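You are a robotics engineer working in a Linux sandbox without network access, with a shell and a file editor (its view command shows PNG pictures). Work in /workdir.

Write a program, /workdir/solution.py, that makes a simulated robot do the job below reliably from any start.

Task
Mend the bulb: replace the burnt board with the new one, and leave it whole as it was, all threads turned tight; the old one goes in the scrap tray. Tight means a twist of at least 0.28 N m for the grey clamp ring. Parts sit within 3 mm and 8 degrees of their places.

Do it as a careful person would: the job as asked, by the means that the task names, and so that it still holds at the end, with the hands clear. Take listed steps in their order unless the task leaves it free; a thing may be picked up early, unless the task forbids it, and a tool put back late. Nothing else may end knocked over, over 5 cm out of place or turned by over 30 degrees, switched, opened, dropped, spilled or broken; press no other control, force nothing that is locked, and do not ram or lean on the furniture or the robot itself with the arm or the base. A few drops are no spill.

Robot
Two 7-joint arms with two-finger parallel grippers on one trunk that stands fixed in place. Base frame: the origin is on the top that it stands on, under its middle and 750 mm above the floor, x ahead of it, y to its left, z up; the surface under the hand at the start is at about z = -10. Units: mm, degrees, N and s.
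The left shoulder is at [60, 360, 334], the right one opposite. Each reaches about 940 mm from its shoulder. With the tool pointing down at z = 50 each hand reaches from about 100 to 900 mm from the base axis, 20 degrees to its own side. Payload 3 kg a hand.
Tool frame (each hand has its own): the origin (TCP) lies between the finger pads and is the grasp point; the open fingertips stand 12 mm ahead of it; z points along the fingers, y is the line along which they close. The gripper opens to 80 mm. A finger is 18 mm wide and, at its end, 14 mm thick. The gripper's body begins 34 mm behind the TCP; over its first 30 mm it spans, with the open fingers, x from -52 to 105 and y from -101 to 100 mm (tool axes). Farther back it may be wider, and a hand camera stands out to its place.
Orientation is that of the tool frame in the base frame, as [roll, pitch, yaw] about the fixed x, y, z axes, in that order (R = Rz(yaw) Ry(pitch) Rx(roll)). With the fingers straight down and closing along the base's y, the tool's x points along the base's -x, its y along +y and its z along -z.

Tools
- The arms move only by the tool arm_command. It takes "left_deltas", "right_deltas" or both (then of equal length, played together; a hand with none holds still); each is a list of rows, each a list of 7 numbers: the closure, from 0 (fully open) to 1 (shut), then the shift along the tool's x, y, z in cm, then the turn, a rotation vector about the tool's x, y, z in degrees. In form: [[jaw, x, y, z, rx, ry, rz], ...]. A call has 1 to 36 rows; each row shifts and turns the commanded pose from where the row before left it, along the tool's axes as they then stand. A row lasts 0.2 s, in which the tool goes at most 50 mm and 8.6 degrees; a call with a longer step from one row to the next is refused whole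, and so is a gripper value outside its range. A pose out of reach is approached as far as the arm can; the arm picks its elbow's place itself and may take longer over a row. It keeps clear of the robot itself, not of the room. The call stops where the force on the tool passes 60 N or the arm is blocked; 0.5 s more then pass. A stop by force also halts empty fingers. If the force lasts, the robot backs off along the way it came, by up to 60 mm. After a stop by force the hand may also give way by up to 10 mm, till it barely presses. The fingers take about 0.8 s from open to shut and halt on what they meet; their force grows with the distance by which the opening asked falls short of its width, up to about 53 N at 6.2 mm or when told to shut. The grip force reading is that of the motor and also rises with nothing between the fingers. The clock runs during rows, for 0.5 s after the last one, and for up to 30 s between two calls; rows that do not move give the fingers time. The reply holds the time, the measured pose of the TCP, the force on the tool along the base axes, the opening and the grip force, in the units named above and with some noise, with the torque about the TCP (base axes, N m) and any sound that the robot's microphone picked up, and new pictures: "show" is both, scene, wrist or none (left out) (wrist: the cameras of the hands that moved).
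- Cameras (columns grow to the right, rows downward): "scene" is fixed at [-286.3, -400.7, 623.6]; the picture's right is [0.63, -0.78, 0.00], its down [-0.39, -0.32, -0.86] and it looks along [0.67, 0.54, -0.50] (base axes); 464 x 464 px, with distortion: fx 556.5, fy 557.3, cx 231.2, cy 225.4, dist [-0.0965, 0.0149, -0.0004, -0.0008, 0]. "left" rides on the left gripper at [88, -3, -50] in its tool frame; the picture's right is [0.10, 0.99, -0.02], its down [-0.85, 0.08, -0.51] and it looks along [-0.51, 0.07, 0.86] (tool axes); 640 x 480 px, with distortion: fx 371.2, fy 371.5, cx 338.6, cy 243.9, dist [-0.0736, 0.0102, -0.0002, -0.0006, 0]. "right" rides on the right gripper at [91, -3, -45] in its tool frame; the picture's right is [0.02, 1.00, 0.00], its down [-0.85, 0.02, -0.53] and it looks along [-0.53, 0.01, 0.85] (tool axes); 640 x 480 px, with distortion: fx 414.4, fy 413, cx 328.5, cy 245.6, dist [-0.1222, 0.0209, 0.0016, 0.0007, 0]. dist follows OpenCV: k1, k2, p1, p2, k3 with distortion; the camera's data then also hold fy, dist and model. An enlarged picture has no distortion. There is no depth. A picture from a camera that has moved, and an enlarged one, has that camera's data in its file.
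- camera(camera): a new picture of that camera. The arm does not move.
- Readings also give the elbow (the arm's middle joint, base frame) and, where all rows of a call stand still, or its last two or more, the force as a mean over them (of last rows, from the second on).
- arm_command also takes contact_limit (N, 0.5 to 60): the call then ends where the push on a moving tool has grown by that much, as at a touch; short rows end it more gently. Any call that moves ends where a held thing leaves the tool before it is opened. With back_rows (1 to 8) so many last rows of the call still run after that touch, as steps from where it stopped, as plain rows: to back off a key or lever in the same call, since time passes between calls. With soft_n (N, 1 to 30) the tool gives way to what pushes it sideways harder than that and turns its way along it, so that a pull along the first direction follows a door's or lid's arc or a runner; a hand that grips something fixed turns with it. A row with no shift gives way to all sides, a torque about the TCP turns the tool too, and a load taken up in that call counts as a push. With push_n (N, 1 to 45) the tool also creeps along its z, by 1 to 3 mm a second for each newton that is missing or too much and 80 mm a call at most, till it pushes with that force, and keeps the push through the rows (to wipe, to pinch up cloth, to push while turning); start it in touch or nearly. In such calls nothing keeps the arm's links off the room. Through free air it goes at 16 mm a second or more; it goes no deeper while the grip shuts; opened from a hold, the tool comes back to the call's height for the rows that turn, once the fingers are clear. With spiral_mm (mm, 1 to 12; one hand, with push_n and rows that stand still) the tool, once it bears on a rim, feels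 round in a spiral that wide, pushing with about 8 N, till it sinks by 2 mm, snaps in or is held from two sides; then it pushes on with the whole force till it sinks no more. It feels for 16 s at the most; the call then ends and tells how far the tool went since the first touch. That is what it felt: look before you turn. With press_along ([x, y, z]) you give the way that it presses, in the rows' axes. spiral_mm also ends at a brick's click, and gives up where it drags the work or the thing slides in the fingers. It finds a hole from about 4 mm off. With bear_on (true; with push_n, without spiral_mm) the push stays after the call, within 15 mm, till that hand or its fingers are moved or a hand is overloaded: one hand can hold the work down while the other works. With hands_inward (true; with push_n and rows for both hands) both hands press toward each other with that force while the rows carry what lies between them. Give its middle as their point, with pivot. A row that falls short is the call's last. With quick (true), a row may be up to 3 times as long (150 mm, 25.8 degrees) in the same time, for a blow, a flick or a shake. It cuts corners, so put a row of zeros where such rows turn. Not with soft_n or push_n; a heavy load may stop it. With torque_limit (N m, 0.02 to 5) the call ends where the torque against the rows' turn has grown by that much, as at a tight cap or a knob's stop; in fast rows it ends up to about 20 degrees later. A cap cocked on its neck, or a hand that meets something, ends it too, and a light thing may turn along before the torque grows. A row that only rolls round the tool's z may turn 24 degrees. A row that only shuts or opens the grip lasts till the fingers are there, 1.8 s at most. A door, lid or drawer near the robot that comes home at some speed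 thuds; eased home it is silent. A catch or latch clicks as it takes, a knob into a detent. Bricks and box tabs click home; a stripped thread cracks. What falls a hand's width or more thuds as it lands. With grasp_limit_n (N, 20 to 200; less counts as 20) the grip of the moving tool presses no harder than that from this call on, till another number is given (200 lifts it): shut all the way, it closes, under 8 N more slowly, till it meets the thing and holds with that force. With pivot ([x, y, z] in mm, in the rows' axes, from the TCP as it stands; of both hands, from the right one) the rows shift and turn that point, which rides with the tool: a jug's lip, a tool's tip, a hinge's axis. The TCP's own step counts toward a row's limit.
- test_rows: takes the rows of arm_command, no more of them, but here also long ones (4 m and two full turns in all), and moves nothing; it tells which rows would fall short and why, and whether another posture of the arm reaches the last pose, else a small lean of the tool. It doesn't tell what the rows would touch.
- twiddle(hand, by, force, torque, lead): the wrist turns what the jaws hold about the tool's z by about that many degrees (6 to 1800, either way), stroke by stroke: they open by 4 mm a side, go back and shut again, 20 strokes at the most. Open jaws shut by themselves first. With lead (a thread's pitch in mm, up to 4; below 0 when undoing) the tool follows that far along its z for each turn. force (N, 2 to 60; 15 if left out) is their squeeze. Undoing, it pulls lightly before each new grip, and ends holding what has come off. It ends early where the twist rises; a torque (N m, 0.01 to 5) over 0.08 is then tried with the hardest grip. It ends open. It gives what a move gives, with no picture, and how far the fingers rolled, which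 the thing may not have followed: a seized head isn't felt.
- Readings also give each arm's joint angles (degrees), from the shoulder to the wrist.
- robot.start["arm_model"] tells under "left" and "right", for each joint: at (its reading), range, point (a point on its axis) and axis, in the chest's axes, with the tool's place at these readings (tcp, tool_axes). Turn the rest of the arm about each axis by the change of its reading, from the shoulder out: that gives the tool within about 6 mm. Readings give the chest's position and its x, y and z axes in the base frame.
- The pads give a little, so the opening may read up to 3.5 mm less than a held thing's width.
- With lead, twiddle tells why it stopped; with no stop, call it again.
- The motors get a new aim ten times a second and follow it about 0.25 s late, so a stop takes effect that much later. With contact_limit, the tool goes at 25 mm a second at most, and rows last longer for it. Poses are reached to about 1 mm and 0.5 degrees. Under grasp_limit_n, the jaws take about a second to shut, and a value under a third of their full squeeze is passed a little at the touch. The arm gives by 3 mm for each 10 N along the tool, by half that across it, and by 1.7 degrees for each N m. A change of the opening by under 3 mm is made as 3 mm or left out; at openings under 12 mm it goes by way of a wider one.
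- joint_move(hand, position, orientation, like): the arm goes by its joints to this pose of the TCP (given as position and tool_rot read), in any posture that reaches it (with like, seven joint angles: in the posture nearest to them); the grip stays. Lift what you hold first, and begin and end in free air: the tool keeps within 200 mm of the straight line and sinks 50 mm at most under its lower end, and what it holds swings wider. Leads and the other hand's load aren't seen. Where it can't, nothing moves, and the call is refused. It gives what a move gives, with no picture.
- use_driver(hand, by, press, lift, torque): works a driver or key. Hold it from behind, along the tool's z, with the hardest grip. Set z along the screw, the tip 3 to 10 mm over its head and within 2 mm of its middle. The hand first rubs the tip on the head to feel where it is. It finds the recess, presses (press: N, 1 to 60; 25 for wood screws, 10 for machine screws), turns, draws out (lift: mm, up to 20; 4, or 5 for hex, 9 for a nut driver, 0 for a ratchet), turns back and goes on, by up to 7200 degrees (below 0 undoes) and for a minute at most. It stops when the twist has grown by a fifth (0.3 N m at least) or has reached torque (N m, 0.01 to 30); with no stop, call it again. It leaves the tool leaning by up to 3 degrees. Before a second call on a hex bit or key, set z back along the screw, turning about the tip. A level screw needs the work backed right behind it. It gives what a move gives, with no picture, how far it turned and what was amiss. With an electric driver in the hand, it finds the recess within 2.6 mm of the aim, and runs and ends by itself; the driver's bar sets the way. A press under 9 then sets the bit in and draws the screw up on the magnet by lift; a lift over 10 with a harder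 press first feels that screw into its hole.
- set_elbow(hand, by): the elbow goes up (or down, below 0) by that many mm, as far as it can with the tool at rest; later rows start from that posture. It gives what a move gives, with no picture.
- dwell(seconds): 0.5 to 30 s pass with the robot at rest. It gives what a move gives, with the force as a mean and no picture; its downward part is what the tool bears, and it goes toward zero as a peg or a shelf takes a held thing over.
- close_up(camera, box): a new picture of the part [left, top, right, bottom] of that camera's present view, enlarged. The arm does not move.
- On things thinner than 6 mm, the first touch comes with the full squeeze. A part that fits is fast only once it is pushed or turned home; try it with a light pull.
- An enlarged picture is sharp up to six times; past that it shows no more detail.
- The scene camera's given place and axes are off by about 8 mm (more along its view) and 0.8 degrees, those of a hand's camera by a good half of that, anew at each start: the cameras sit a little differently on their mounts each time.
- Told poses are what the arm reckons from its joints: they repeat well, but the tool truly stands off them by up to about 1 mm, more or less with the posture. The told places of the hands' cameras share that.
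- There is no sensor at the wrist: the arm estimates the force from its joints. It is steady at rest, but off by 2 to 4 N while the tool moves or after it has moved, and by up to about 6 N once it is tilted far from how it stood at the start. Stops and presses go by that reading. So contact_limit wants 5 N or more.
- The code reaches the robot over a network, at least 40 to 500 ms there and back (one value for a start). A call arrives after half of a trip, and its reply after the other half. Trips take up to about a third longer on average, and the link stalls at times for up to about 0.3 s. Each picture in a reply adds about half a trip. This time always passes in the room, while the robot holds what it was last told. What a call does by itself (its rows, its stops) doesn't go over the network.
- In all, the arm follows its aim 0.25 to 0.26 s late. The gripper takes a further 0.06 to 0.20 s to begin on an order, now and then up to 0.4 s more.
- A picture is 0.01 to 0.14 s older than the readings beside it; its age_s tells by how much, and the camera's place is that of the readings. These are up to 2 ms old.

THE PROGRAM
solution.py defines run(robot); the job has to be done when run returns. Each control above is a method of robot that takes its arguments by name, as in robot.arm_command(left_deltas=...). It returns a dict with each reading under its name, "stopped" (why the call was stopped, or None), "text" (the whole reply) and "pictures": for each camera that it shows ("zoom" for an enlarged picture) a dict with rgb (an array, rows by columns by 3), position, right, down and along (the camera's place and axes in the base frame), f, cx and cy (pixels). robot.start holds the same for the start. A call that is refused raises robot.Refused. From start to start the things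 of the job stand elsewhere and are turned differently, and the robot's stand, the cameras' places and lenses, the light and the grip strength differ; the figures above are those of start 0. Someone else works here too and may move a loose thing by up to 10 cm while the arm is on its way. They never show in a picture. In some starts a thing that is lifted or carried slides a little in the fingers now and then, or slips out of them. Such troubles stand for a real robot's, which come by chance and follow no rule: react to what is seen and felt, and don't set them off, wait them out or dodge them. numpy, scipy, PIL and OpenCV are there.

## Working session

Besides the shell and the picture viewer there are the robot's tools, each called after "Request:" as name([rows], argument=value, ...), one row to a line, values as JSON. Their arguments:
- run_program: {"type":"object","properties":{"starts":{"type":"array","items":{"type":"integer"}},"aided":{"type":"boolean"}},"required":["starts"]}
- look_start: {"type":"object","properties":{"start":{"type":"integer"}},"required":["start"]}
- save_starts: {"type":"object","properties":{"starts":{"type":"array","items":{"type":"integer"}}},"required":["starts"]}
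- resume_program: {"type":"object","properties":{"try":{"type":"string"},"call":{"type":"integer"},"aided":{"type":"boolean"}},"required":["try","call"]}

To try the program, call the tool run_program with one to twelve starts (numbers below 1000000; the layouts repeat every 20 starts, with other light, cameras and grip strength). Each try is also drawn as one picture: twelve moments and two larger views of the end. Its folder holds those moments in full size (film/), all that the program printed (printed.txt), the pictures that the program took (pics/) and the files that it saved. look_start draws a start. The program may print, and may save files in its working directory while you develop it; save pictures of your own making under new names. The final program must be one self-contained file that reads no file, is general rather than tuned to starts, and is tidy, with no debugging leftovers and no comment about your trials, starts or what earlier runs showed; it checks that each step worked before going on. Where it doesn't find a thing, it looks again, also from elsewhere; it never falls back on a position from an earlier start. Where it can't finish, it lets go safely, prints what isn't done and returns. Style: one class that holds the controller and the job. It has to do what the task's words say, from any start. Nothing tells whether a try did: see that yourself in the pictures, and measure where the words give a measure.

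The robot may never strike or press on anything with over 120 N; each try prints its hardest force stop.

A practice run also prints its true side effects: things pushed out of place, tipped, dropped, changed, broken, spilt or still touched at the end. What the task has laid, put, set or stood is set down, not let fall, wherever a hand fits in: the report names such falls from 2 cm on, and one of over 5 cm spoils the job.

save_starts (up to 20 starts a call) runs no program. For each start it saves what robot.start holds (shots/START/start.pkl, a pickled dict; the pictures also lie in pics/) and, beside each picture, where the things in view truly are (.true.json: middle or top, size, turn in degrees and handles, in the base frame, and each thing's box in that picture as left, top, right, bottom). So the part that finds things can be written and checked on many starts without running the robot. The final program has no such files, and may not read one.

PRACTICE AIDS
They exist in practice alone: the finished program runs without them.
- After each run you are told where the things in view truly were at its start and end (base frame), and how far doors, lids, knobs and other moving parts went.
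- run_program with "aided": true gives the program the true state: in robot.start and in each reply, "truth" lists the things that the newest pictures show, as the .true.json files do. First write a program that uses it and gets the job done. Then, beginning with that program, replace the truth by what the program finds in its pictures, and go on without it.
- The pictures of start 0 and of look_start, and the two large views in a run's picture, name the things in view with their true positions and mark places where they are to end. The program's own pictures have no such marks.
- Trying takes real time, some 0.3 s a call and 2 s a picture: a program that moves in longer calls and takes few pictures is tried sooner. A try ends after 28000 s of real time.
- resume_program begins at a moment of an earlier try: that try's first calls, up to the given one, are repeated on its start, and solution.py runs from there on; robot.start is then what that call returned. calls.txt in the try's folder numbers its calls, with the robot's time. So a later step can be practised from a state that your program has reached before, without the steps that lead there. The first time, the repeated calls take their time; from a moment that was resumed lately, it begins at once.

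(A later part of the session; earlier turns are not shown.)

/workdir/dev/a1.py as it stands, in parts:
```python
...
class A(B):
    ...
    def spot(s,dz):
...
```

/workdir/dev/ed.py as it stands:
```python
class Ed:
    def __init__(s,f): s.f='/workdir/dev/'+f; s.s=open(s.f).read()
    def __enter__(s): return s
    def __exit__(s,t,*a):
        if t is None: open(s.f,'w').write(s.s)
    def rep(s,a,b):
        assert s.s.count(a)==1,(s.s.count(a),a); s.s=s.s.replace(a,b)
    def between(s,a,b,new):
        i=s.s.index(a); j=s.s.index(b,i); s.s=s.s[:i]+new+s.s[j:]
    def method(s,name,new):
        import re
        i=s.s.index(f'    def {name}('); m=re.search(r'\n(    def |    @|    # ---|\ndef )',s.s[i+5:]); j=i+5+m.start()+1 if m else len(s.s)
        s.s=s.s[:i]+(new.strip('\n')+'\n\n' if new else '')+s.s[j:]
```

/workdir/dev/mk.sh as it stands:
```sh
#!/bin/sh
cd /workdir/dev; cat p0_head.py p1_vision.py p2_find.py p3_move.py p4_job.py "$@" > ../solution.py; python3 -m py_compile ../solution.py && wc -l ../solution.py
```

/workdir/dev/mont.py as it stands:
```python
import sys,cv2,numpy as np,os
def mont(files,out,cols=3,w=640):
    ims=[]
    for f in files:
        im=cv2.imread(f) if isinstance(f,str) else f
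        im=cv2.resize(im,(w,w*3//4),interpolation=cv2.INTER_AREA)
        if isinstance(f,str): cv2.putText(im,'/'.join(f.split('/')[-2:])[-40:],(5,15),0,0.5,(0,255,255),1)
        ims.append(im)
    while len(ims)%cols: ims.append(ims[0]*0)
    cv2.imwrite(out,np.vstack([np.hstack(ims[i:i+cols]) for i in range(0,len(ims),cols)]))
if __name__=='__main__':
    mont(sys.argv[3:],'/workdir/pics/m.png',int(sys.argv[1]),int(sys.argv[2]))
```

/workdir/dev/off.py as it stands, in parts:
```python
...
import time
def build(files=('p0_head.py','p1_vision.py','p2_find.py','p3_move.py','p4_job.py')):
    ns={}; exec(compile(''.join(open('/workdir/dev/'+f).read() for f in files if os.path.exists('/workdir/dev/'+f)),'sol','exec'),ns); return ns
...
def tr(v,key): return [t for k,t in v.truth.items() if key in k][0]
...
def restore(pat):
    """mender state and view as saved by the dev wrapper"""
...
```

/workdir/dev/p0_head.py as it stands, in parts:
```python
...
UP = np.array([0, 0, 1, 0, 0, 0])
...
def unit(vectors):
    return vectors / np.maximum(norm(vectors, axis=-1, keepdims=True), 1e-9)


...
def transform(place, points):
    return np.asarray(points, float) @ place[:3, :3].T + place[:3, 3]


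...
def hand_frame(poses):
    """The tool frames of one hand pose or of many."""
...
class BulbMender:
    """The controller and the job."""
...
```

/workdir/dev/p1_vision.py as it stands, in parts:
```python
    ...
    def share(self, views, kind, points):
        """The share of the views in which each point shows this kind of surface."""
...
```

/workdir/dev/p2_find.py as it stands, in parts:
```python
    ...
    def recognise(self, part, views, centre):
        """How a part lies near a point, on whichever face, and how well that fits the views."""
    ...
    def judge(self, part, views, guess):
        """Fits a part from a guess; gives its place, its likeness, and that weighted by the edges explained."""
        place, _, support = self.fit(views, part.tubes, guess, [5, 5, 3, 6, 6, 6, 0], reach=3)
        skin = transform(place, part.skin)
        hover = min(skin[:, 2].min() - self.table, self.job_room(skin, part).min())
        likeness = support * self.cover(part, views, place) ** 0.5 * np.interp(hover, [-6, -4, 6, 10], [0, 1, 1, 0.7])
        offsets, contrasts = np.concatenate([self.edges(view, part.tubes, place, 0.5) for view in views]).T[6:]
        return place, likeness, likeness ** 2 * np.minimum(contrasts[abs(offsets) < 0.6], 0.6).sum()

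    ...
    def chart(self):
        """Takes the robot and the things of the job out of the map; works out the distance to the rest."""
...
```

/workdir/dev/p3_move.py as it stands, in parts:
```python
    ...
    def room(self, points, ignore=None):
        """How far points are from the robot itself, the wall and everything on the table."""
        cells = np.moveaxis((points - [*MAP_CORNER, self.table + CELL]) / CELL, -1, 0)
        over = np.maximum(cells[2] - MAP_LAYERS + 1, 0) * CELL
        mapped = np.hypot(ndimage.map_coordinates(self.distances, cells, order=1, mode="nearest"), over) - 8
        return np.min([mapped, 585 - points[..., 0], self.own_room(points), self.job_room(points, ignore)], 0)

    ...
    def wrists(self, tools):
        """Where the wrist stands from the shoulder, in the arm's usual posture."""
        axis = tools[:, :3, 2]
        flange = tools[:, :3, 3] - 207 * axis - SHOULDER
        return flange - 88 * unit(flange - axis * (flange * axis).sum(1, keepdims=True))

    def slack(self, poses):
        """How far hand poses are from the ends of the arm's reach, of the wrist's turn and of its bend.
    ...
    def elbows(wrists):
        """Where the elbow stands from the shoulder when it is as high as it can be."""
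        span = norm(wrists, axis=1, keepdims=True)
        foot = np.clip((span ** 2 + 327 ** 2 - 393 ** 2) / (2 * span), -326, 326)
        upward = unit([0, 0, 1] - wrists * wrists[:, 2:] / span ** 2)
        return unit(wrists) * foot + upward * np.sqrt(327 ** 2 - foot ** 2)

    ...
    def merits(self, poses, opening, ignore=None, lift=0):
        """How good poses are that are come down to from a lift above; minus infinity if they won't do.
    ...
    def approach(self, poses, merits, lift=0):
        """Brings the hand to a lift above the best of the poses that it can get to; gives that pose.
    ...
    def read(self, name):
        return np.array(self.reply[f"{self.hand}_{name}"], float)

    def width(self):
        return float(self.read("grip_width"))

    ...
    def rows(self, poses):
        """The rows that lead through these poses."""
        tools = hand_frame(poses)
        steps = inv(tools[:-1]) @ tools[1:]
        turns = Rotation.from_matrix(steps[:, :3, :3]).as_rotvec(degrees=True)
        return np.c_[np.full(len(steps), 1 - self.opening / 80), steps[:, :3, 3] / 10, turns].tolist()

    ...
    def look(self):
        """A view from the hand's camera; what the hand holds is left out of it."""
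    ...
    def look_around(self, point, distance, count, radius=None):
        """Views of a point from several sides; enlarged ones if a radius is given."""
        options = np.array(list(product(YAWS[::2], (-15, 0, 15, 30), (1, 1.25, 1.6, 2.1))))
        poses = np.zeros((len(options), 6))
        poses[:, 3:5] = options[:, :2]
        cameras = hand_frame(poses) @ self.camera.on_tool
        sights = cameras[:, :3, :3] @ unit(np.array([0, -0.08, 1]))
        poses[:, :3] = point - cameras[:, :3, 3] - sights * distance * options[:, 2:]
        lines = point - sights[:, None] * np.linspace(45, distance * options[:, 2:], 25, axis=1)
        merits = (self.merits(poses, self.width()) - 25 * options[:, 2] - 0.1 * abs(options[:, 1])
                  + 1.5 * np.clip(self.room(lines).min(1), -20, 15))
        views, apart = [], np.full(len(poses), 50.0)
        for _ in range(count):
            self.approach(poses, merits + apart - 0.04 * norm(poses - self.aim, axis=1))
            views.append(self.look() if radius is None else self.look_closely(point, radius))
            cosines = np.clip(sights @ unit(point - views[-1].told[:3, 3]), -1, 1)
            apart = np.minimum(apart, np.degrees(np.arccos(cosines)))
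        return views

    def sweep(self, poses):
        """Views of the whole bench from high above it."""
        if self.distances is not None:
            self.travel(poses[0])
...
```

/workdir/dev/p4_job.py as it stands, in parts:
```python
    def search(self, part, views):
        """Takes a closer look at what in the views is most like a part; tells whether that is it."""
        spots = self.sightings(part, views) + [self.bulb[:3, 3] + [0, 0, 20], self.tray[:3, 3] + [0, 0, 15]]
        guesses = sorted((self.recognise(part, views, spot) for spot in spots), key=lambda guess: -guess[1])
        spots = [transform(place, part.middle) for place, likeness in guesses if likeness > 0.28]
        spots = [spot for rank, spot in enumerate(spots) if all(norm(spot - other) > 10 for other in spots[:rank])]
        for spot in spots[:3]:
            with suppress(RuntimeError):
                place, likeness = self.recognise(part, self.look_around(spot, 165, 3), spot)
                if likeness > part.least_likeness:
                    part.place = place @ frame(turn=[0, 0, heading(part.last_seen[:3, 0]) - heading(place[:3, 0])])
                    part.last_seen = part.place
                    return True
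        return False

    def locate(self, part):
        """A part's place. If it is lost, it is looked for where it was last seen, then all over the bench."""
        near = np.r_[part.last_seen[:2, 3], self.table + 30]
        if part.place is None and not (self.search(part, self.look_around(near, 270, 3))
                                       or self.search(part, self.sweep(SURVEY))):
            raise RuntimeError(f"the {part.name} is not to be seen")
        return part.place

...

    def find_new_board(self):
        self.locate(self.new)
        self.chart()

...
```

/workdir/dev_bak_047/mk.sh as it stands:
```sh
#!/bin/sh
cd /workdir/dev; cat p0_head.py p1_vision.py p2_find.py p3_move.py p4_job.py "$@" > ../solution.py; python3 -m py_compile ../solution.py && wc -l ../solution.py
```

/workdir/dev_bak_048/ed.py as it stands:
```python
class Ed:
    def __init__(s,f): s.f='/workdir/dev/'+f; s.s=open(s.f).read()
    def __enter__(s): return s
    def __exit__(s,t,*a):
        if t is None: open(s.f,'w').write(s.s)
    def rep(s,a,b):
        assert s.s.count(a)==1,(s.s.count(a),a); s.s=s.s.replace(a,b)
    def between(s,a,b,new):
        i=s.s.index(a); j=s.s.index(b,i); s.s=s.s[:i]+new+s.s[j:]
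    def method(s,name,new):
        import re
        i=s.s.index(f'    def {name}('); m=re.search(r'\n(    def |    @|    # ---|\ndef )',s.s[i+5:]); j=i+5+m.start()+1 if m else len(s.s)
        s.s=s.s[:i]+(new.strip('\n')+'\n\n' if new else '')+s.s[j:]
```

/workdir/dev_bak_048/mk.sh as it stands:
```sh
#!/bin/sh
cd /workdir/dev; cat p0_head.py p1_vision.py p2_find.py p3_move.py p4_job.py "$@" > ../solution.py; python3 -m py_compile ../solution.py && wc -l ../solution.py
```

View /workdir/runs/048_start2016/film.png

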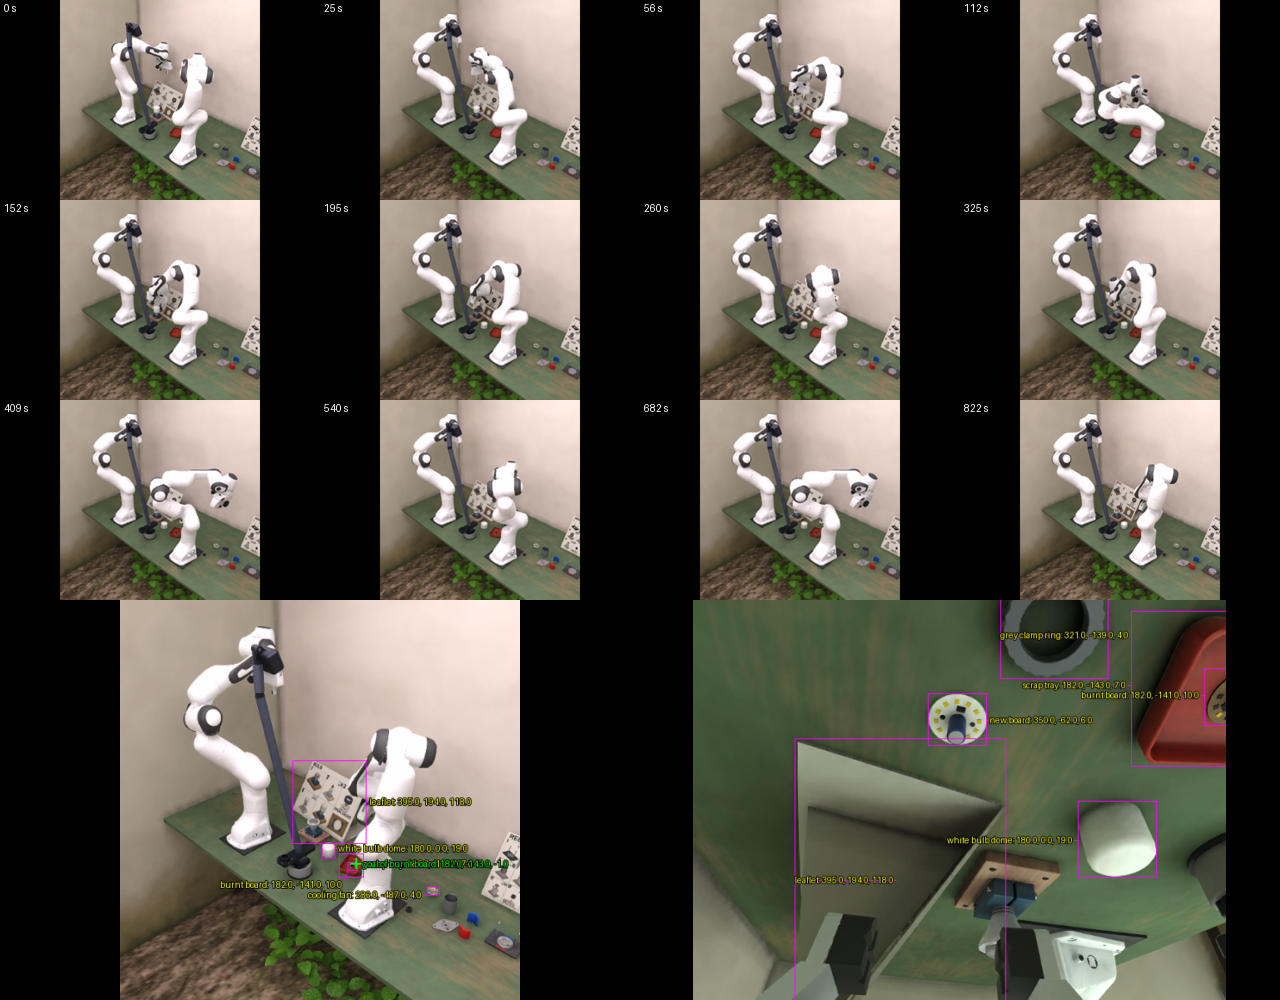

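```bash
cd /workdir/runs/048_start2016 && ls pics | grep png | tr '\n' ' '; sed -n '205,260p' calls.txt | cut -c1-170
```

```text
000_left.png 000_right.png 000_scene.png 008_right.png 012_right.png 015_right.png 019_right.png 022_right.png 026_right.png 029_right.png 033_right.png 036_right.png 040_right.png 043_right.png 048_right.png 053_right.png 056_right.png 060_right.png 064_right.png 077_right.png 080_right.png 084_right.png 089_zoom.png 105_zoom.png 109_zoom.png 112_zoom.png 158_zoom.png 163_zoom.png 173_right.png 180_zoom.png 181_right.png 184_zoom.png 187_zoom.png 191_zoom.png 196_right.png 197_zoom.png 204_zoom.png 214_right.png 218_right.png 223_right.png 229_right.png 233_right.png 244_right.png 247_right.png 250_right.png 255_right.png 258_right.png 261_right.png 265_right.png 268_right.png 271_right.png 274_right.png 277_right.png 280_right.png 283_right.png 286_right.png 291_right.png 294_right.png 304_right.png 307_right.png 311_right.png 315_right.png 318_right.png 322_right.png 326_right.png 327_zoom.png 333_zoom.png 343_right.png 347_right.png 351_right.png 356_right.png 359_right.png 370_right.png 373_right.png 376_right.png 381_right.png 387_right.png 391_right.png 396_right.png 397_zoom.png 404_right.png 405_zoom.png 413_right.png 414_zoom.png 421_right.png 422_zoom.png 205 451.0 s test_rows
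206 459.5 s arm_command
207 460.7 s arm_command
208 462.6 s set_elbow
209 462.9 s camera
210 463.3 s test_rows
211 464.9 s arm_command
212 465.2 s camera
213 465.6 s test_rows
214 467.2 s arm_command
215 467.5 s camera
216 471.1 s test_rows
217 475.1 s arm_command
218 475.4 s test_rows
219 476.6 s arm_command
220 476.9 s camera
221 477.3 s test_rows
222 479.5 s arm_command
223 479.8 s camera
224 480.3 s test_rows
225 482.4 s arm_command
226 482.7 s camera
227 483.2 s test_rows
228 485.2 s arm_command
229 485.5 s camera
230 485.9 s test_rows
231 487.6 s arm_command
232 487.9 s camera
233 488.4 s test_rows
234 491.6 s arm_command
235 491.9 s camera
236 492.3 s test_rows
237 495.3 s arm_command
238 495.6 s camera
239 496.1 s test_rows
240 498.8 s arm_command
241 499.1 s camera
242 499.6 s test_rows
243 501.6 s arm_command
244 501.9 s camera
245 502.3 s test_rows
246 504.6 s arm_command
247 504.9 s camera
248 505.4 s test_rows
249 508.0 s arm_command
250 508.2 s camera
251 540.3 s set_elbow
252 540.6 s test_rows
253 544.2 s arm_command
254 544.5 s camera
255 544.9 s test_rows
256 548.3 s arm_command
257 548.6 s camera
258 549.1 s test_rows
259 556.1 s arm_command
260 557.2 s set_elbow
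```

```bash
cd /workdir/dev && cat pm.py; python3 pm.py 4 400 '048_start2016/pics/06[04]*png' '048_start2016/pics/077*png' '048_start2016/pics/197*png' '048_start2016/pics/204*png' '048_start2016/pics/3[01][147]*png'  '048_start2016/pics/39[167]*png'
```

```text
import sys,cv2,glob,numpy as np
from mont import mont
ims=[]
for pat in sys.argv[3:]:
    for f in sorted(glob.glob('/workdir/runs/'+pat+'.png')):
        w=int(sys.argv[2]); im=cv2.resize(cv2.imread(f),(w,w*3//4),interpolation=cv2.INTER_AREA); cv2.putText(im,f.split('/')[3][4:]+' '+f.split('/')[-1][:-4],(3,12),0,0.42,(0,255,255),1); ims.append(im)
mont(ims,'/workdir/pics/m.png',int(sys.argv[1]),int(sys.argv[2]))Traceback (most recent call last):
  File "/workdir/dev/pm.py", line 7, in <module>
    mont(ims,'/workdir/pics/m.png',int(sys.argv[1]),int(sys.argv[2]))
    ~~~~^^^^^^^^^^^^^^^^^^^^^^^^^^^^^^^^^^^^^^^^^^^^^^^^^^^^^^^^^^^^^
  File "/workdir/dev/mont.py", line 10, in mont
    cv2.imwrite(out,np.vstack([np.hstack(ims[i:i+cols]) for i in range(0,len(ims),cols)]))
                    ~~~~~~~~~^^^^^^^^^^^^^^^^^^^^^^^^^^^^^^^^^^^^^^^^^^^^^^^^^^^^^^^^^^^^
    return _nx.concatenate(arrs, 0, dtype=dtype, casting=casting)
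           ~~~~~~~~~~~~~~~^^^^^^^^^^^^^^^^^^^^^^^^^^^^^^^^^^^^^^^
ValueError: need at least one array to concatenate
```

View /workdir/pics/m.png

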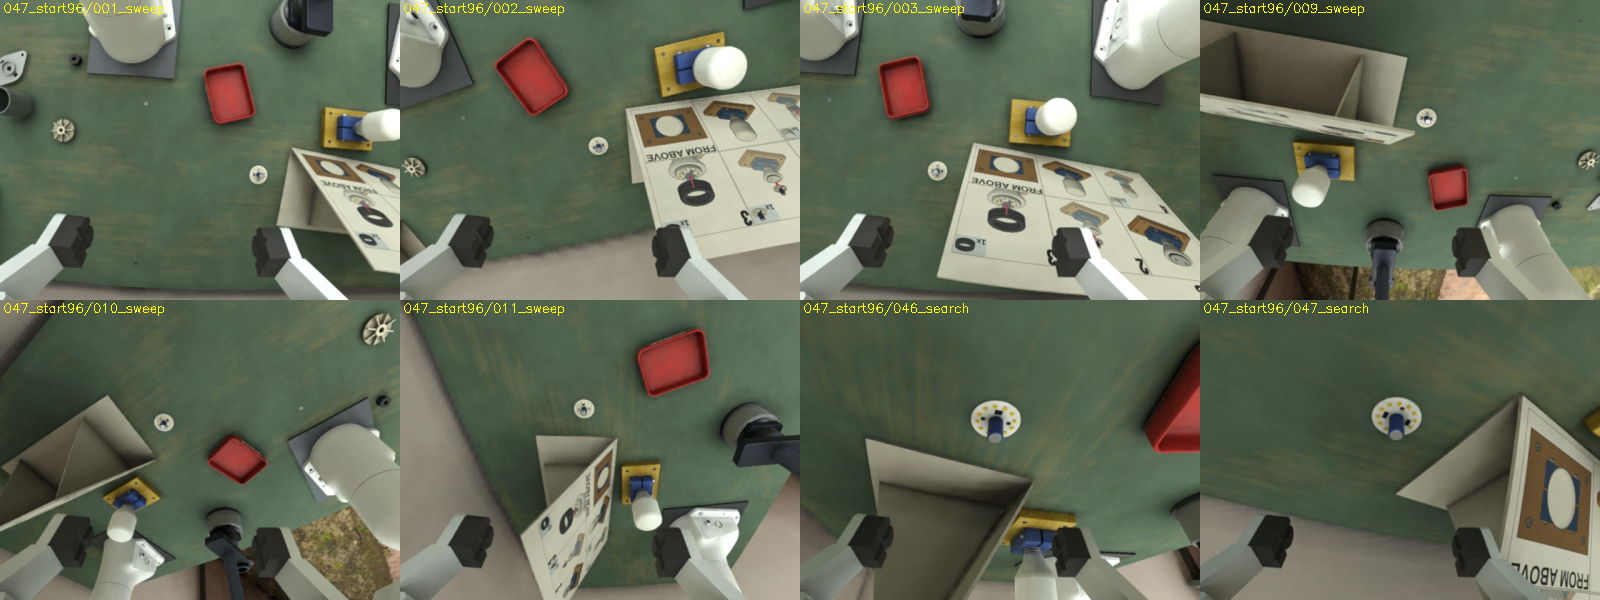

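```bash
cd /workdir/dev && python3 pm.py 4 400 '048_start2016/pics/06[04]*' '048_start2016/pics/077*' '048_start2016/pics/197*' '048_start2016/pics/204*' '048_start2016/pics/3[01][147]*'  '048_start2016/pics/39[167]*'
```

```text
(no output)
```

View /workdir/pics/m.png

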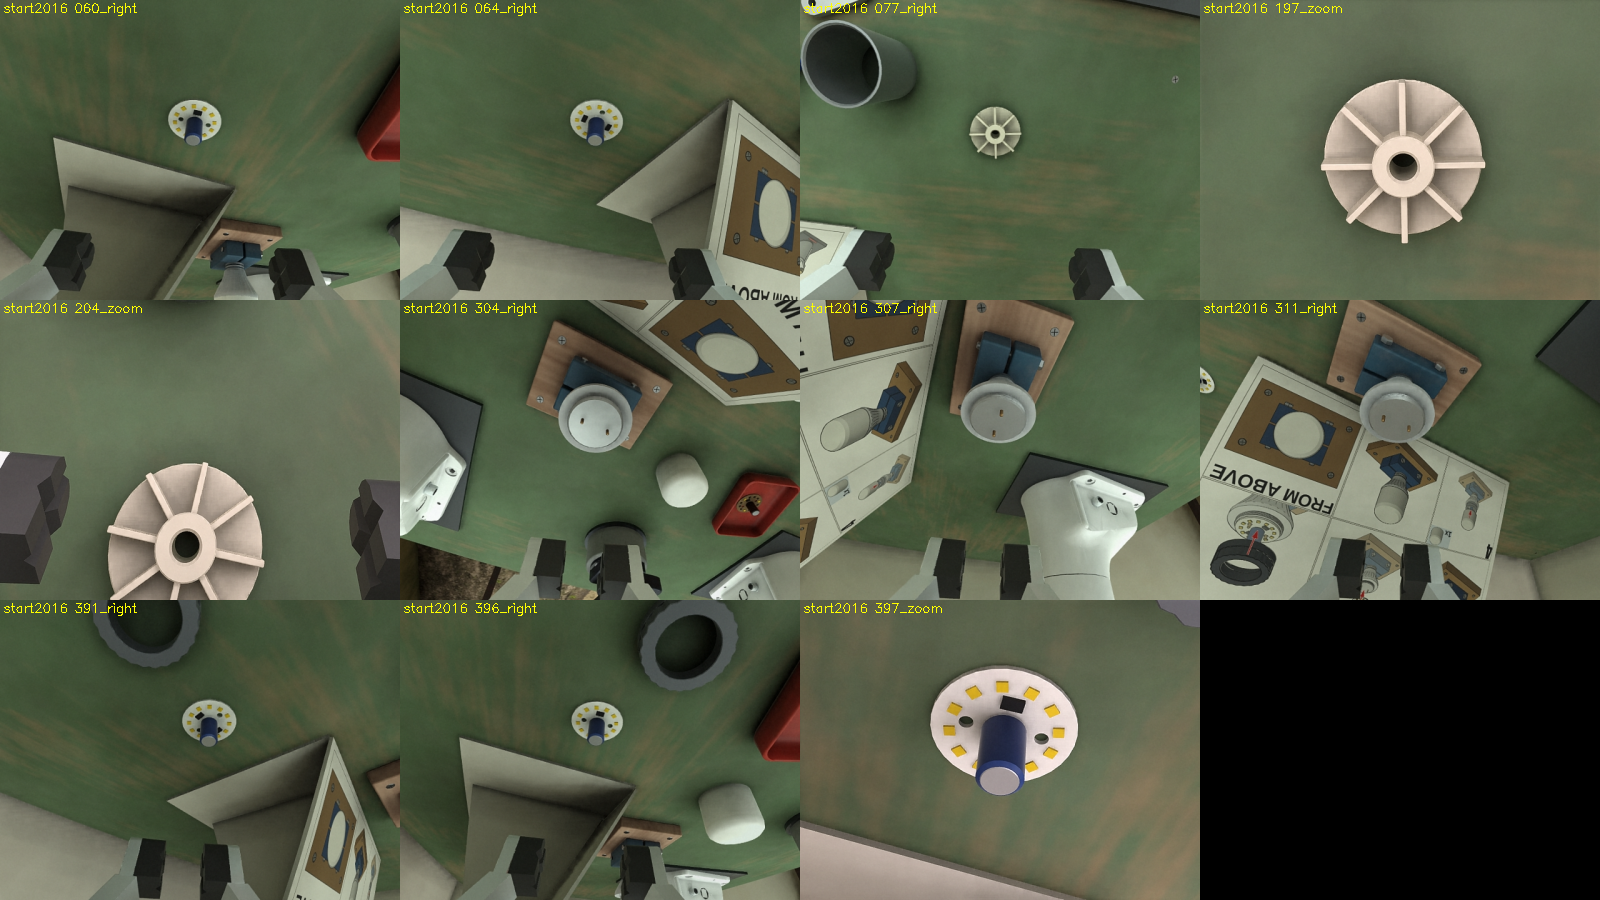

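```bash
cd /workdir/dev && ./mk.sh wrap.py
```

```text
1603 ../solution.py
```

Request:
run_program(starts=[2016,116,136], aided=true)

```text
start 2016: the program ran to its end; ended at 1127 s after 528 calls; force stops 0; side effects: none; picture: runs/049_start2016/film.png
truly, at the start (base frame, mm): new board middle [350.0, -62.0, 6.0], turned 2.0 degrees; white bulb dome middle [233.0, 148.0, 102.0], turned -90.0 degrees; scrap tray top [182.0, -143.0, -1.0], turned 17.0 degrees; leaflet middle [395.0, 194.0, 118.0], turned -96.0 degrees
truly, at the end (base frame, mm): white bulb dome middle [233.0, 148.0, 102.0], turned -89.0 degrees; burnt board middle [180.0, -136.0, 10.0], turned -29.0 degrees; scrap tray top [182.0, -143.0, -1.0], turned 17.0 degrees; leaflet middle [395.0, 194.0, 118.0], turned -96.0 degrees; scrap tray middle [182.0, -143.0, 7.0], turned 17.0 degrees
the new board is not to be seen x2 / OK real 834 s

start 116: the program ran to its end; ended at 628 s after 306 calls; force stops 0; side effects: none; picture: runs/049_start116/film.png
truly, at the start (base frame, mm): new board middle [350.0, -62.0, 6.0], turned 2.0 degrees; white bulb dome middle [233.0, 148.0, 102.0], turned -90.0 degrees; scrap tray top [182.0, -143.0, -1.0], turned 17.0 degrees; leaflet middle [395.0, 194.0, 118.0], turned -96.0 degrees
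truly, at the end (base frame, mm): white bulb dome middle [233.0, 148.0, 102.0], turned -90.0 degrees; burnt board middle [182.0, -139.0, 10.0], turned -29.0 degrees; scrap tray top [182.0, -142.0, -1.0], turned 17.0 degrees; leaflet middle [395.0, 194.0, 118.0], turned -96.0 degrees; scrap tray middle [182.0, -142.0, 7.0], turned 17.0 degrees
the new board slipped out of the fingers / OK real 455 s

start 136: the program ran to its end; ended at 652 s after 319 calls; force stops 0; side effects: none; picture: runs/049_start136/film.png
truly, at the start (base frame, mm): new board middle [350.0, -62.0, 6.0], turned 2.0 degrees; white bulb dome middle [233.0, 148.0, 102.0], turned -90.0 degrees; leaflet middle [395.0, 194.0, 118.0], turned -96.0 degrees
truly, at the end (base frame, mm): white bulb dome middle [233.0, 148.0, 102.0], turned -89.0 degrees; burnt board middle [183.0, -138.0, 10.0], turned -26.0 degrees; scrap tray top [182.0, -143.0, -1.0], turned 17.0 degrees; leaflet middle [395.0, 194.0, 118.0], turned -96.0 degrees; scrap tray middle [182.0, -143.0, 7.0], turned 17.0 degrees
the dome slipped out of the fingers / OK real 474 s
```

```bash
cd /workdir/runs && for s in 2016 116; do awk '/far RECOGNISE 14 new board \[ *18/{f=1} f{print; n++} n>13{exit}' 049_start$s/log.txt | cut -c1-290; echo; done; grep -E '^(NEAR|Mishap|STEP|APPROACH failed)' 049_start2016/log.txt | cut -c1-120 | head -32; grep -c 'out of reach' 04[79]*/log.txt 03[5-8]*/log.txt | grep -v ':0'
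```

```text
far RECOGNISE 14 new board [ 181.8 -143.3   10.4] [ 176.7 -154.5   -4.2] ax[ 8.7  2.4 56.6] yaw0.2 q 0.00 TRUE [350.0, -62.0] [-5.0, 16.0] tilt0 yaw2.0
   #49 t99.7 n17 [353.3, -75.7, 106.0] [179.9, 14.9, -80.3] F [0.3, -0.8, 0.7] Mz 0.1 w 80.0 0.1 q [8, 5, 37, 156, 40, 13, -93]
APPROACH look_around [353.5 -75.2 106.4 100.  -15.    0. ] 91/400 clear 34 slack 25
   #52 t104.0 n13 [337.9, -68.0, 106.7] [179.9, 14.9, -160.3] F [-1.2, 0.0, 1.1] Mz 0.08 w 80.0 0.1 q [115, 9, -61, 162, 14, 0, 21]
APPROACH look_around [337.8 -67.4 106.4  20.  -15.    0. ] 91/400 clear 35 slack 11
   #55 t111.9 n30 [311.4, -61.2, 226.5] [179.9, -15.3, -0.1] F [0.2, -0.8, 0.0] Mz 0.12 w 80.0 0.1 q [163, 68, -103, 155, 66, 60, -171]
   #56 set_elbow 190.34186090158818 [-191.9, -202.9, 468.8] -> [-191.9, -202.9, 469.8] [311.3, -61.1, 226.5] 80.0 0.0 q [163, 68, -103, 155, 66, 60, -170] 1.0999999999999943 None
   #57 t118.8 n27 [310.5, -61.8, 108.6] [179.8, -15.3, -0.1] F [0.1, -0.4, 1.2] Mz 0.1 w 80.0 0.0 q [154, 64, -80, 155, 86, 47, -176] contact14 right hand out of reach, approached as far as the arm can: row 25 (row 25: the arm would meet the robot's body; short by 4.0 mm and 0.0 degrees)
APPROACH failed 91 of 400 look_around
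   #58 set_elbow 191.47335524707296 [-168.9, -161.9, 455.9] -> [61.9, -248.1, 641.2] [310.7, -61.7, 108.2] 80.0 0.0 q [136, 11, -81, 163, -10, 6, -113] 3.0 None
   #60 t130.9 n35 [313.0, -487.3, 176.4] [-180.0, -15.5, -179.8] F [-0.2, 0.3, 1.6] Mz 0.0 w 80.0 0.0 q [34, -44, -64, 162, -47, 69, 13]
   #61 t132.1 n2 [313.6, -486.9, 144.4] [-180.0, -15.4, -179.7] F [-0.4, -1.0, 1.4] Mz -0.01 w 80.0 0.1 q [38, -39, -71, 163, -50, 61, 13]
   #62 set_elbow 64.66549226253119 [-32.1, -531.9, 596.0] -> [22.0, -417.0, 653.1] [313.6, -486.8, 144.7] 80.0 0.1 q [9, -20, -37, 166, -25, 47, -4] 1.8000000000000114 None
APPROACH look_around [ 312.3 -487.5  145.8    0.    15.     0. ] 6/400 clear 12 slack 30

far RECOGNISE 14 new board [ 182.1 -142.1   10.7] [ 175.9 -153.6   -2.1] ax[ 1.4 -2.  57.2] yaw0.1 q 0.00 TRUE [350.0, -62.0] [-5.0, 16.0] tilt0 yaw2.0
   #49 t102.6 n21 [364.9, -105.0, 132.3] [-180.0, 15.1, -60.2] F [0.9, -0.9, 2.4] Mz -0.05 w 79.9 0.0 q [-12, -2, 51, 155, 37, 28, -114]
APPROACH look_around [ 365.7 -104.4  132.1  120.   -15.     0. ] 73/400 clear 40 slack 45
   #52 t106.8 n13 [310.0, -84.6, 131.6] [-179.9, 15.0, -139.9] F [1.9, -0.8, 0.5] Mz 0.16 w 79.9 0.0 q [-13, -11, 76, 165, 56, 6, -31]
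   #53 set_elbow 10.080067507702438 [36.0, -271.0, 647.0] -> [51.0, -283.9, 650.9] [309.6, -84.3, 132.0] 79.9 0.1 q [-4, -8, 65, 167, 44, 3, -22] 1.4000000000000057 None
APPROACH look_around [310.  -84.2 132.1  40.  -15.    0. ] 73/400 clear 29 slack 12
   #56 t115.4 n28 [293.6, -69.2, 191.8] [179.9, -30.1, -0.1] F [0.7, -1.9, 2.2] Mz 0.22 w 79.9 0.1 q [10, -29, 52, 170, -14, 14, -104]
   #57 set_elbow 26.688904124562555 [-60.0, -314.1, 634.1] -> [10.8, -355.0, 657.1] [293.4, -69.0, 191.8] 79.9 0.1 q [33, -20, 21, 166, -50, 22, -79] 1.7999999999999972 None
   #58 t122.7 n23 [293.9, -68.7, 85.4] [179.9, -30.0, -0.1] F [1.4, -2.3, 3.9] Mz 0.2 w 79.9 0.1 q [22, 6, 29, 157, -95, 25, -37] contact14
APPROACH look_around [293.5 -68.7  86.  180.   30.    0. ] 73/400 clear 28 slack 3
NEAR RECOGNISE 17 new board [349.8 -61.1   6. ] [349.9 -61.9  -4.9] ax[-0.4 -0.5 57.3] yaw0.0 q 0.89 TRUE [350.0, -62.0] [-5.0, 16.0] tilt0 yaw2.0
BULB [232.5 148.5  78. ] ax[ 0.   0.  57.3] yaw0.0 size 1.011 table -4.3 seat None mount [-0.7  2.7 -6.8] TRUE [233.0, 148.0] [78.0, 126.0] tilt0 yaw-90.0
STEP find_new_board call 59
STEP remove_dome call 59

STEP stow_left_arm call 0
STEP survey call 4
APPROACH failed 91 of 400 look_around
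NEAR RECOGNISE 19 new board [ 282.9 -484.3   11.6] [ 278.8 -487.1   35.5] ax[  2.3   0.4 -57.2] yaw-0.1 q 0.65 TRUE [350
STEP find_new_board call 69
NEAR RECOGNISE 25 new board [349.6 405.7   8.4] [400.3 391.7  17. ] ax[  6.   55.6 -12.3] yaw-6.0 q 0.18 TRUE [350.0, -6
NEAR RECOGNISE 28 new board [306.7 254.1  26.1] [315.2 244.   20. ] ax[-56.4   6.4   7.9] yaw22.6 q 0.24 TRUE [350.0, -6
APPROACH failed 91 of 400 look_around
APPROACH failed 0 of 400 look_around
NEAR RECOGNISE 44 new board [ 282.9 -484.8   10.5] [ 278.7 -487.3   35.6] ax[  2.8   0.8 -57.2] yaw-0.1 q 0.66 TRUE [350
Mishap: the new board is not to be seen
NEAR RECOGNISE 50 new board [350.2 407.2   7.5] [399.9 408.9  -1.6] ax[-1.  -6.8 56.9] yaw-0.0 q 0.09 TRUE [350.0, -62.0
NEAR RECOGNISE 53 new board [306.4 252.1  26.7] [315.9 250.5  21. ] ax[-56.4   6.2   7.9] yaw22.9 q 0.23 TRUE [350.0, -6
NEAR RECOGNISE 56 new board [308.7 266.2  31.4] [317.2 255.7  26.6] ax[-56.4   6.2   7.8] yaw22.6 q 0.29 TRUE [350.0, -6
APPROACH failed 91 of 400 look_around
NEAR RECOGNISE 72 new board [ 287.8 -483.7   12.7] [ 279.2 -486.9   36.2] ax[  1.4  -0.5 -57.3] yaw0.1 q 0.65 TRUE [350.
APPROACH failed 0 of 400 look_around
Mishap: the new board is not to be seen
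NEAR RECOGNISE 78 new board [287.8 148.4 134.7] [244.5 141.7 135.8] ax[ 29.  -12.2  47.8] yaw5.2 q 0.18 TRUE [350.0, -62
NEAR RECOGNISE 81 new board [341.2 -53.9   6.5] [350.3 -62.3  -5.1] ax[-0.7 -0.1 57.3] yaw-0.0 q 0.90 TRUE [350.0, -62.0
STEP remove_dome call 289
STEP measure_ring call 308
STEP remove_ring call 314
STEP scrap_old_board call 354
STEP measure_pins call 374
STEP fit_new_board call 383
STEP fit_ring call 414
STEP fit_dome call 490
STEP withdraw call 526
047_start96/log.txt:1
049_start2016/log.txt:3
036_start1198/log.txt:2
037_start71/log.txt:4
```

```bash
cd /workdir/dev && cat > t24.py <<'EOF'
from off import *
import re
m=BulbMender.__new__(BulbMender); rows=[]
for f in sorted(glob.glob('/workdir/runs/0[34][789]*/log.txt')):
    if '037_' in f: continue
    q=None; prev=None
    for l in open(f):
        k=re.search(r' q \[([^]]*)\]',l)
        if k: q=[int(a) for a in k[1].split(',')]
        k=re.match(r'APPROACH (\w+) \[([^]]*)\]',l)
        if k and k[1]=='look_around':
            p=np.array([k[2].split()],float); tools=hand_frame(p); w=m.wrists(tools)
            fa,left=unit(w-m.elbows(w)),unit(np.cross(w,tools[:,:3,2])); bend=np.degrees(np.arcsin((np.cross(fa,tools[:,:3,2])*left).sum(1)))[0]
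            rows.append((bend,np.hypot(norm(w[0,:2]),max(w[0,2],0))-218,m.slack(p)[0],*q,int(re.search(r'start(\d+)',f)[1])))
A=np.array(rows); np.set_printoptions(precision=0,suppress=True,linewidth=200)
print(len(A),'slack pct',np.percentile(A[:,2],[2,5,10,25,50])); print(A[np.argsort(A[:,8])][:16])
EOF
python3 t24.py
```

```text
453 slack pct [ 4.  7. 14. 29. 38.]
[[  13.   53.   11.  117.    9.  -63.  163.    5.    0.   29. 2016.]
 [  11.   49.    9.  113.   11.  -56.  161.   36.    0.    3.   96.]
 [  11.   49.    9.  111.   10.  -55.  162.   29.    0.    8.   96.]
 [   8.   13.    5.    8.    3.   57.  163.   67.    0.  -81.   94.]
 [  12.   53.   11.  115.    9.  -61.  162.   14.    0.   21. 2016.]
 [  12.   52.   11.  117.   11.  -60.  161.   30.    1.    8. 2016.]
 [  12.   52.   11.  117.   10.  -60.  161.   26.    1.   11. 2016.]
 [  13.   16.   12.   -4.   -8.   65.  167.   44.    3.  -22.  116.]
 [  16.   64.   16.  -14.    8.   58.  159.   30.    4.  -67.   71.]
 [   8.   22.    4.   21.    4.   14.  160.  -75.    5.  -89.   76.]
 [  17.   60.   19.  118.   11.  -65.  161.  -19.    5. -106.   96.]
 [  18.   42.   20.  -11.  -10.   66.  165.    4.    6.   31.   76.]
 [  19.   86.   21.   12.   13.   56.  156.    7.    6.  -59.   87.]
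 [  24.  108.   28.   31.    0.   24.  153.  -19.   12.   34.   89.]
 [  22.   84.   25.    2.    7.   41.  155.   36.   12.  -91.   96.]
 [  20.   69.   23.   10.    6.   34.  157.   44.   12.  -98.  136.]]
```

```bash
cd /workdir/dev && python3 - <<'EOF'
from ed import Ed
with Ed('p3_move.py') as e:
    e.between('''        merits = (self.merits(poses, self.width()) - 25''','''            views.append(self.look() if radius''','''        merits = (self.merits(poses, self.width()) - 25 * options[:, 2] - 0.1 * abs(options[:, 1])
                  + 1.5 * np.clip(self.room(lines).min(1), -20, 15) + np.minimum(self.slack(poses), 26))
        views, apart, spare_tries = [], np.full(len(poses), 50.0), 2 if self.held is None else 0
        while len(views) < count:
            try:
                self.approach(poses, merits + apart - 0.04 * norm(poses - self.aim, axis=1))
            except RuntimeError:
                if not spare_tries:
                    raise
                spare_tries -= 1
                merits -= 60 * np.exp(-norm(poses - self.aim, axis=1) / 80)
                continue
''')
with Ed('p2_find.py') as e:
    e.rep('''        offsets, contrasts = np.concatenate''','''        # Views from one side alone leave the size open, and plain white discs are common.
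        sights = unit(np.array([view.told[:3, 3] for view in views]) - place[:3, 3])
        likeness *= np.interp(np.degrees(norm(sights[:, None] - sights, axis=-1).max()), [5, 25], [0.7, 1])
        if part is self.new and not self.share(views, "blue", transform(place, np.outer([8, 12, 16], UP[:3]))).any():
            likeness *= 0.8
        offsets, contrasts = np.concatenate''')
with Ed('p4_job.py') as e:
    e.rep('''                    part.last_seen = part.place
''','''                    part.last_seen = part.place
                    if part is self.new and self.room(spot[None], part)[0] < -3:
                        self.chart()
''')
    e.method('find_new_board','''    def find_new_board(self):
        self.locate(self.new)''')
EOF
cat > t25.py <<'EOF'
from off import *
from multiprocessing import Pool
import re
def job(a):
    run,k,name,c,q0=a
    R=[restore(f'{run}/{i:03d}_*')[0] for i in range(k-2,k+1)]; m=R[-1][0]; vs=[v for _,v in R]; part=[p for p in m.parts if p.name==name][0]
    m.parts=[m.dome,m.ring,m.old,m.new]; p,q=m.recognise(part,vs,c)
    try: T=tr(vs[-1],name)
    except IndexError: return
    s=unit(np.array([v.told[:3,3] for v in vs])-p[:3,3]); ok=norm(transform(p,part.middle)[:2]-T['centre'][:2])<10
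    return ok,name,round(float(q),2),q0,int(np.degrees(norm(s[:,None]-s,axis=-1).max())),T['tilt'],run,k
if __name__=='__main__':
    J=[]
    for g in sys.argv[1:]:
      for f in sorted(glob.glob(f'/workdir/runs/{g}/log.txt')):
        for k in re.finditer(r'NEAR RECOGNISE (\d+) ([a-z ]+) \[([^]]*)\].* q (\S+)',open(f).read()): J.append((f.split('/')[-2],int(k[1]),k[2],np.array(k[3].split(),float),float(k[4])))
    R=[r for r in Pool(2).map(job,J) if r]
    for name in('new board','dome','clamp ring','burnt board'):
        print(name,'true',sum(r[0] for r in R if r[1]==name),*sorted(r[2:] for r in R if r[0] and r[1]==name)[:6],sep=' ')
        print(name,'false',*sorted(r[2:] for r in R if not r[0] and r[1]==name)[::-1][:5])
EOF
time python3 t25.py '03[5-8]*' '04[79]*'
```

```text
new board true 81 (0.77, 0.77, 57, 125, '035_start1198', 150) (0.81, 0.81, 67, 0, '036_start1009', 17) (0.86, 0.86, 44, 0, '047_start85', 17) (0.86, 0.86, 49, 0, '035_start1104', 17) (0.87, 0.87, 42, 0, '035_start1198', 160) (0.87, 0.87, 47, 0, '038_start76', 17)
new board false (0.37, 0.66, 0, 0, '049_start2016', 44) (0.37, 0.65, 0, 0, '049_start2016', 19) (0.36, 0.65, 0, 0, '049_start2016', 72) (0.35, 0.44, 45, 0, '036_start63', 23) (0.34, 0.42, 44, 0, '036_start63', 17)
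dome true 23 (0.4, 0.4, 71, 90, '036_start1132', 70) (0.4, 0.43, 71, 90, '036_start1132', 50) (0.7, 0.99, 0, 180, '035_start1132', 73) (0.81, 0.81, 48, 0, '035_start1132', 181) (0.9, 0.9, 57, 180, '036_start1009', 24) (0.94, 0.94, 45, 0, '047_start94', 24)
dome false (0.48, 0.57, 40, 90, '036_start1132', 82) (0.48, 0.46, 37, 90, '036_start1132', 53) (0.46, 0.46, 44, 180, '035_start1132', 45) (0.39, 0.39, 51, 180, '035_start1132', 48) (0.36, 0.36, 55, 90, '036_start1132', 56)
clamp ring true 15 (0.48, 0.69, 0, 0, '035_start1104', 70) (0.62, 0.62, 74, 180, '037_start1113', 49) (0.63, 0.63, 75, 90, '036_start1035', 98) (0.65, 0.65, 62, 180, '037_start1113', 41) (0.66, 0.66, 65, 180, '036_start1035', 78) (0.68, 0.68, 46, 0, '035_start55', 41)
clamp ring false (0.25, 0.2, 53, 0, '035_start1104', 56)
burnt board true 4 (0.6, 0.6, 50, 0, '037_start1054', 49) (0.75, 0.74, 49, 0, '036_start1132', 31) (0.78, 0.78, 54, 0, '035_start1198', 31) (0.79, 0.79, 54, 0, '036_start1198', 57)
burnt board false (0.47, 0.43, 58, 0, '036_start1198', 54) (0.39, 0.46, 15, 125, '035_start1049', 61) (0.38, 0.38, 51, 0, '036_start1198', 51) (0.38, 0.34, 77, 0, '037_start1054', 29) (0.35, 0.33, 50, 125, '035_start1049', 81)
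real	4m32.830s
user	8m54.824s
sys	0m1.567s
```

```bash
cd /workdir/dev && sed -i 's/\[5, 25\], \[0.7, 1\])/[5, 25], [0.85, 1])/' p2_find.py && ./mk.sh wrap.py
```

```text
1616 ../solution.py
```

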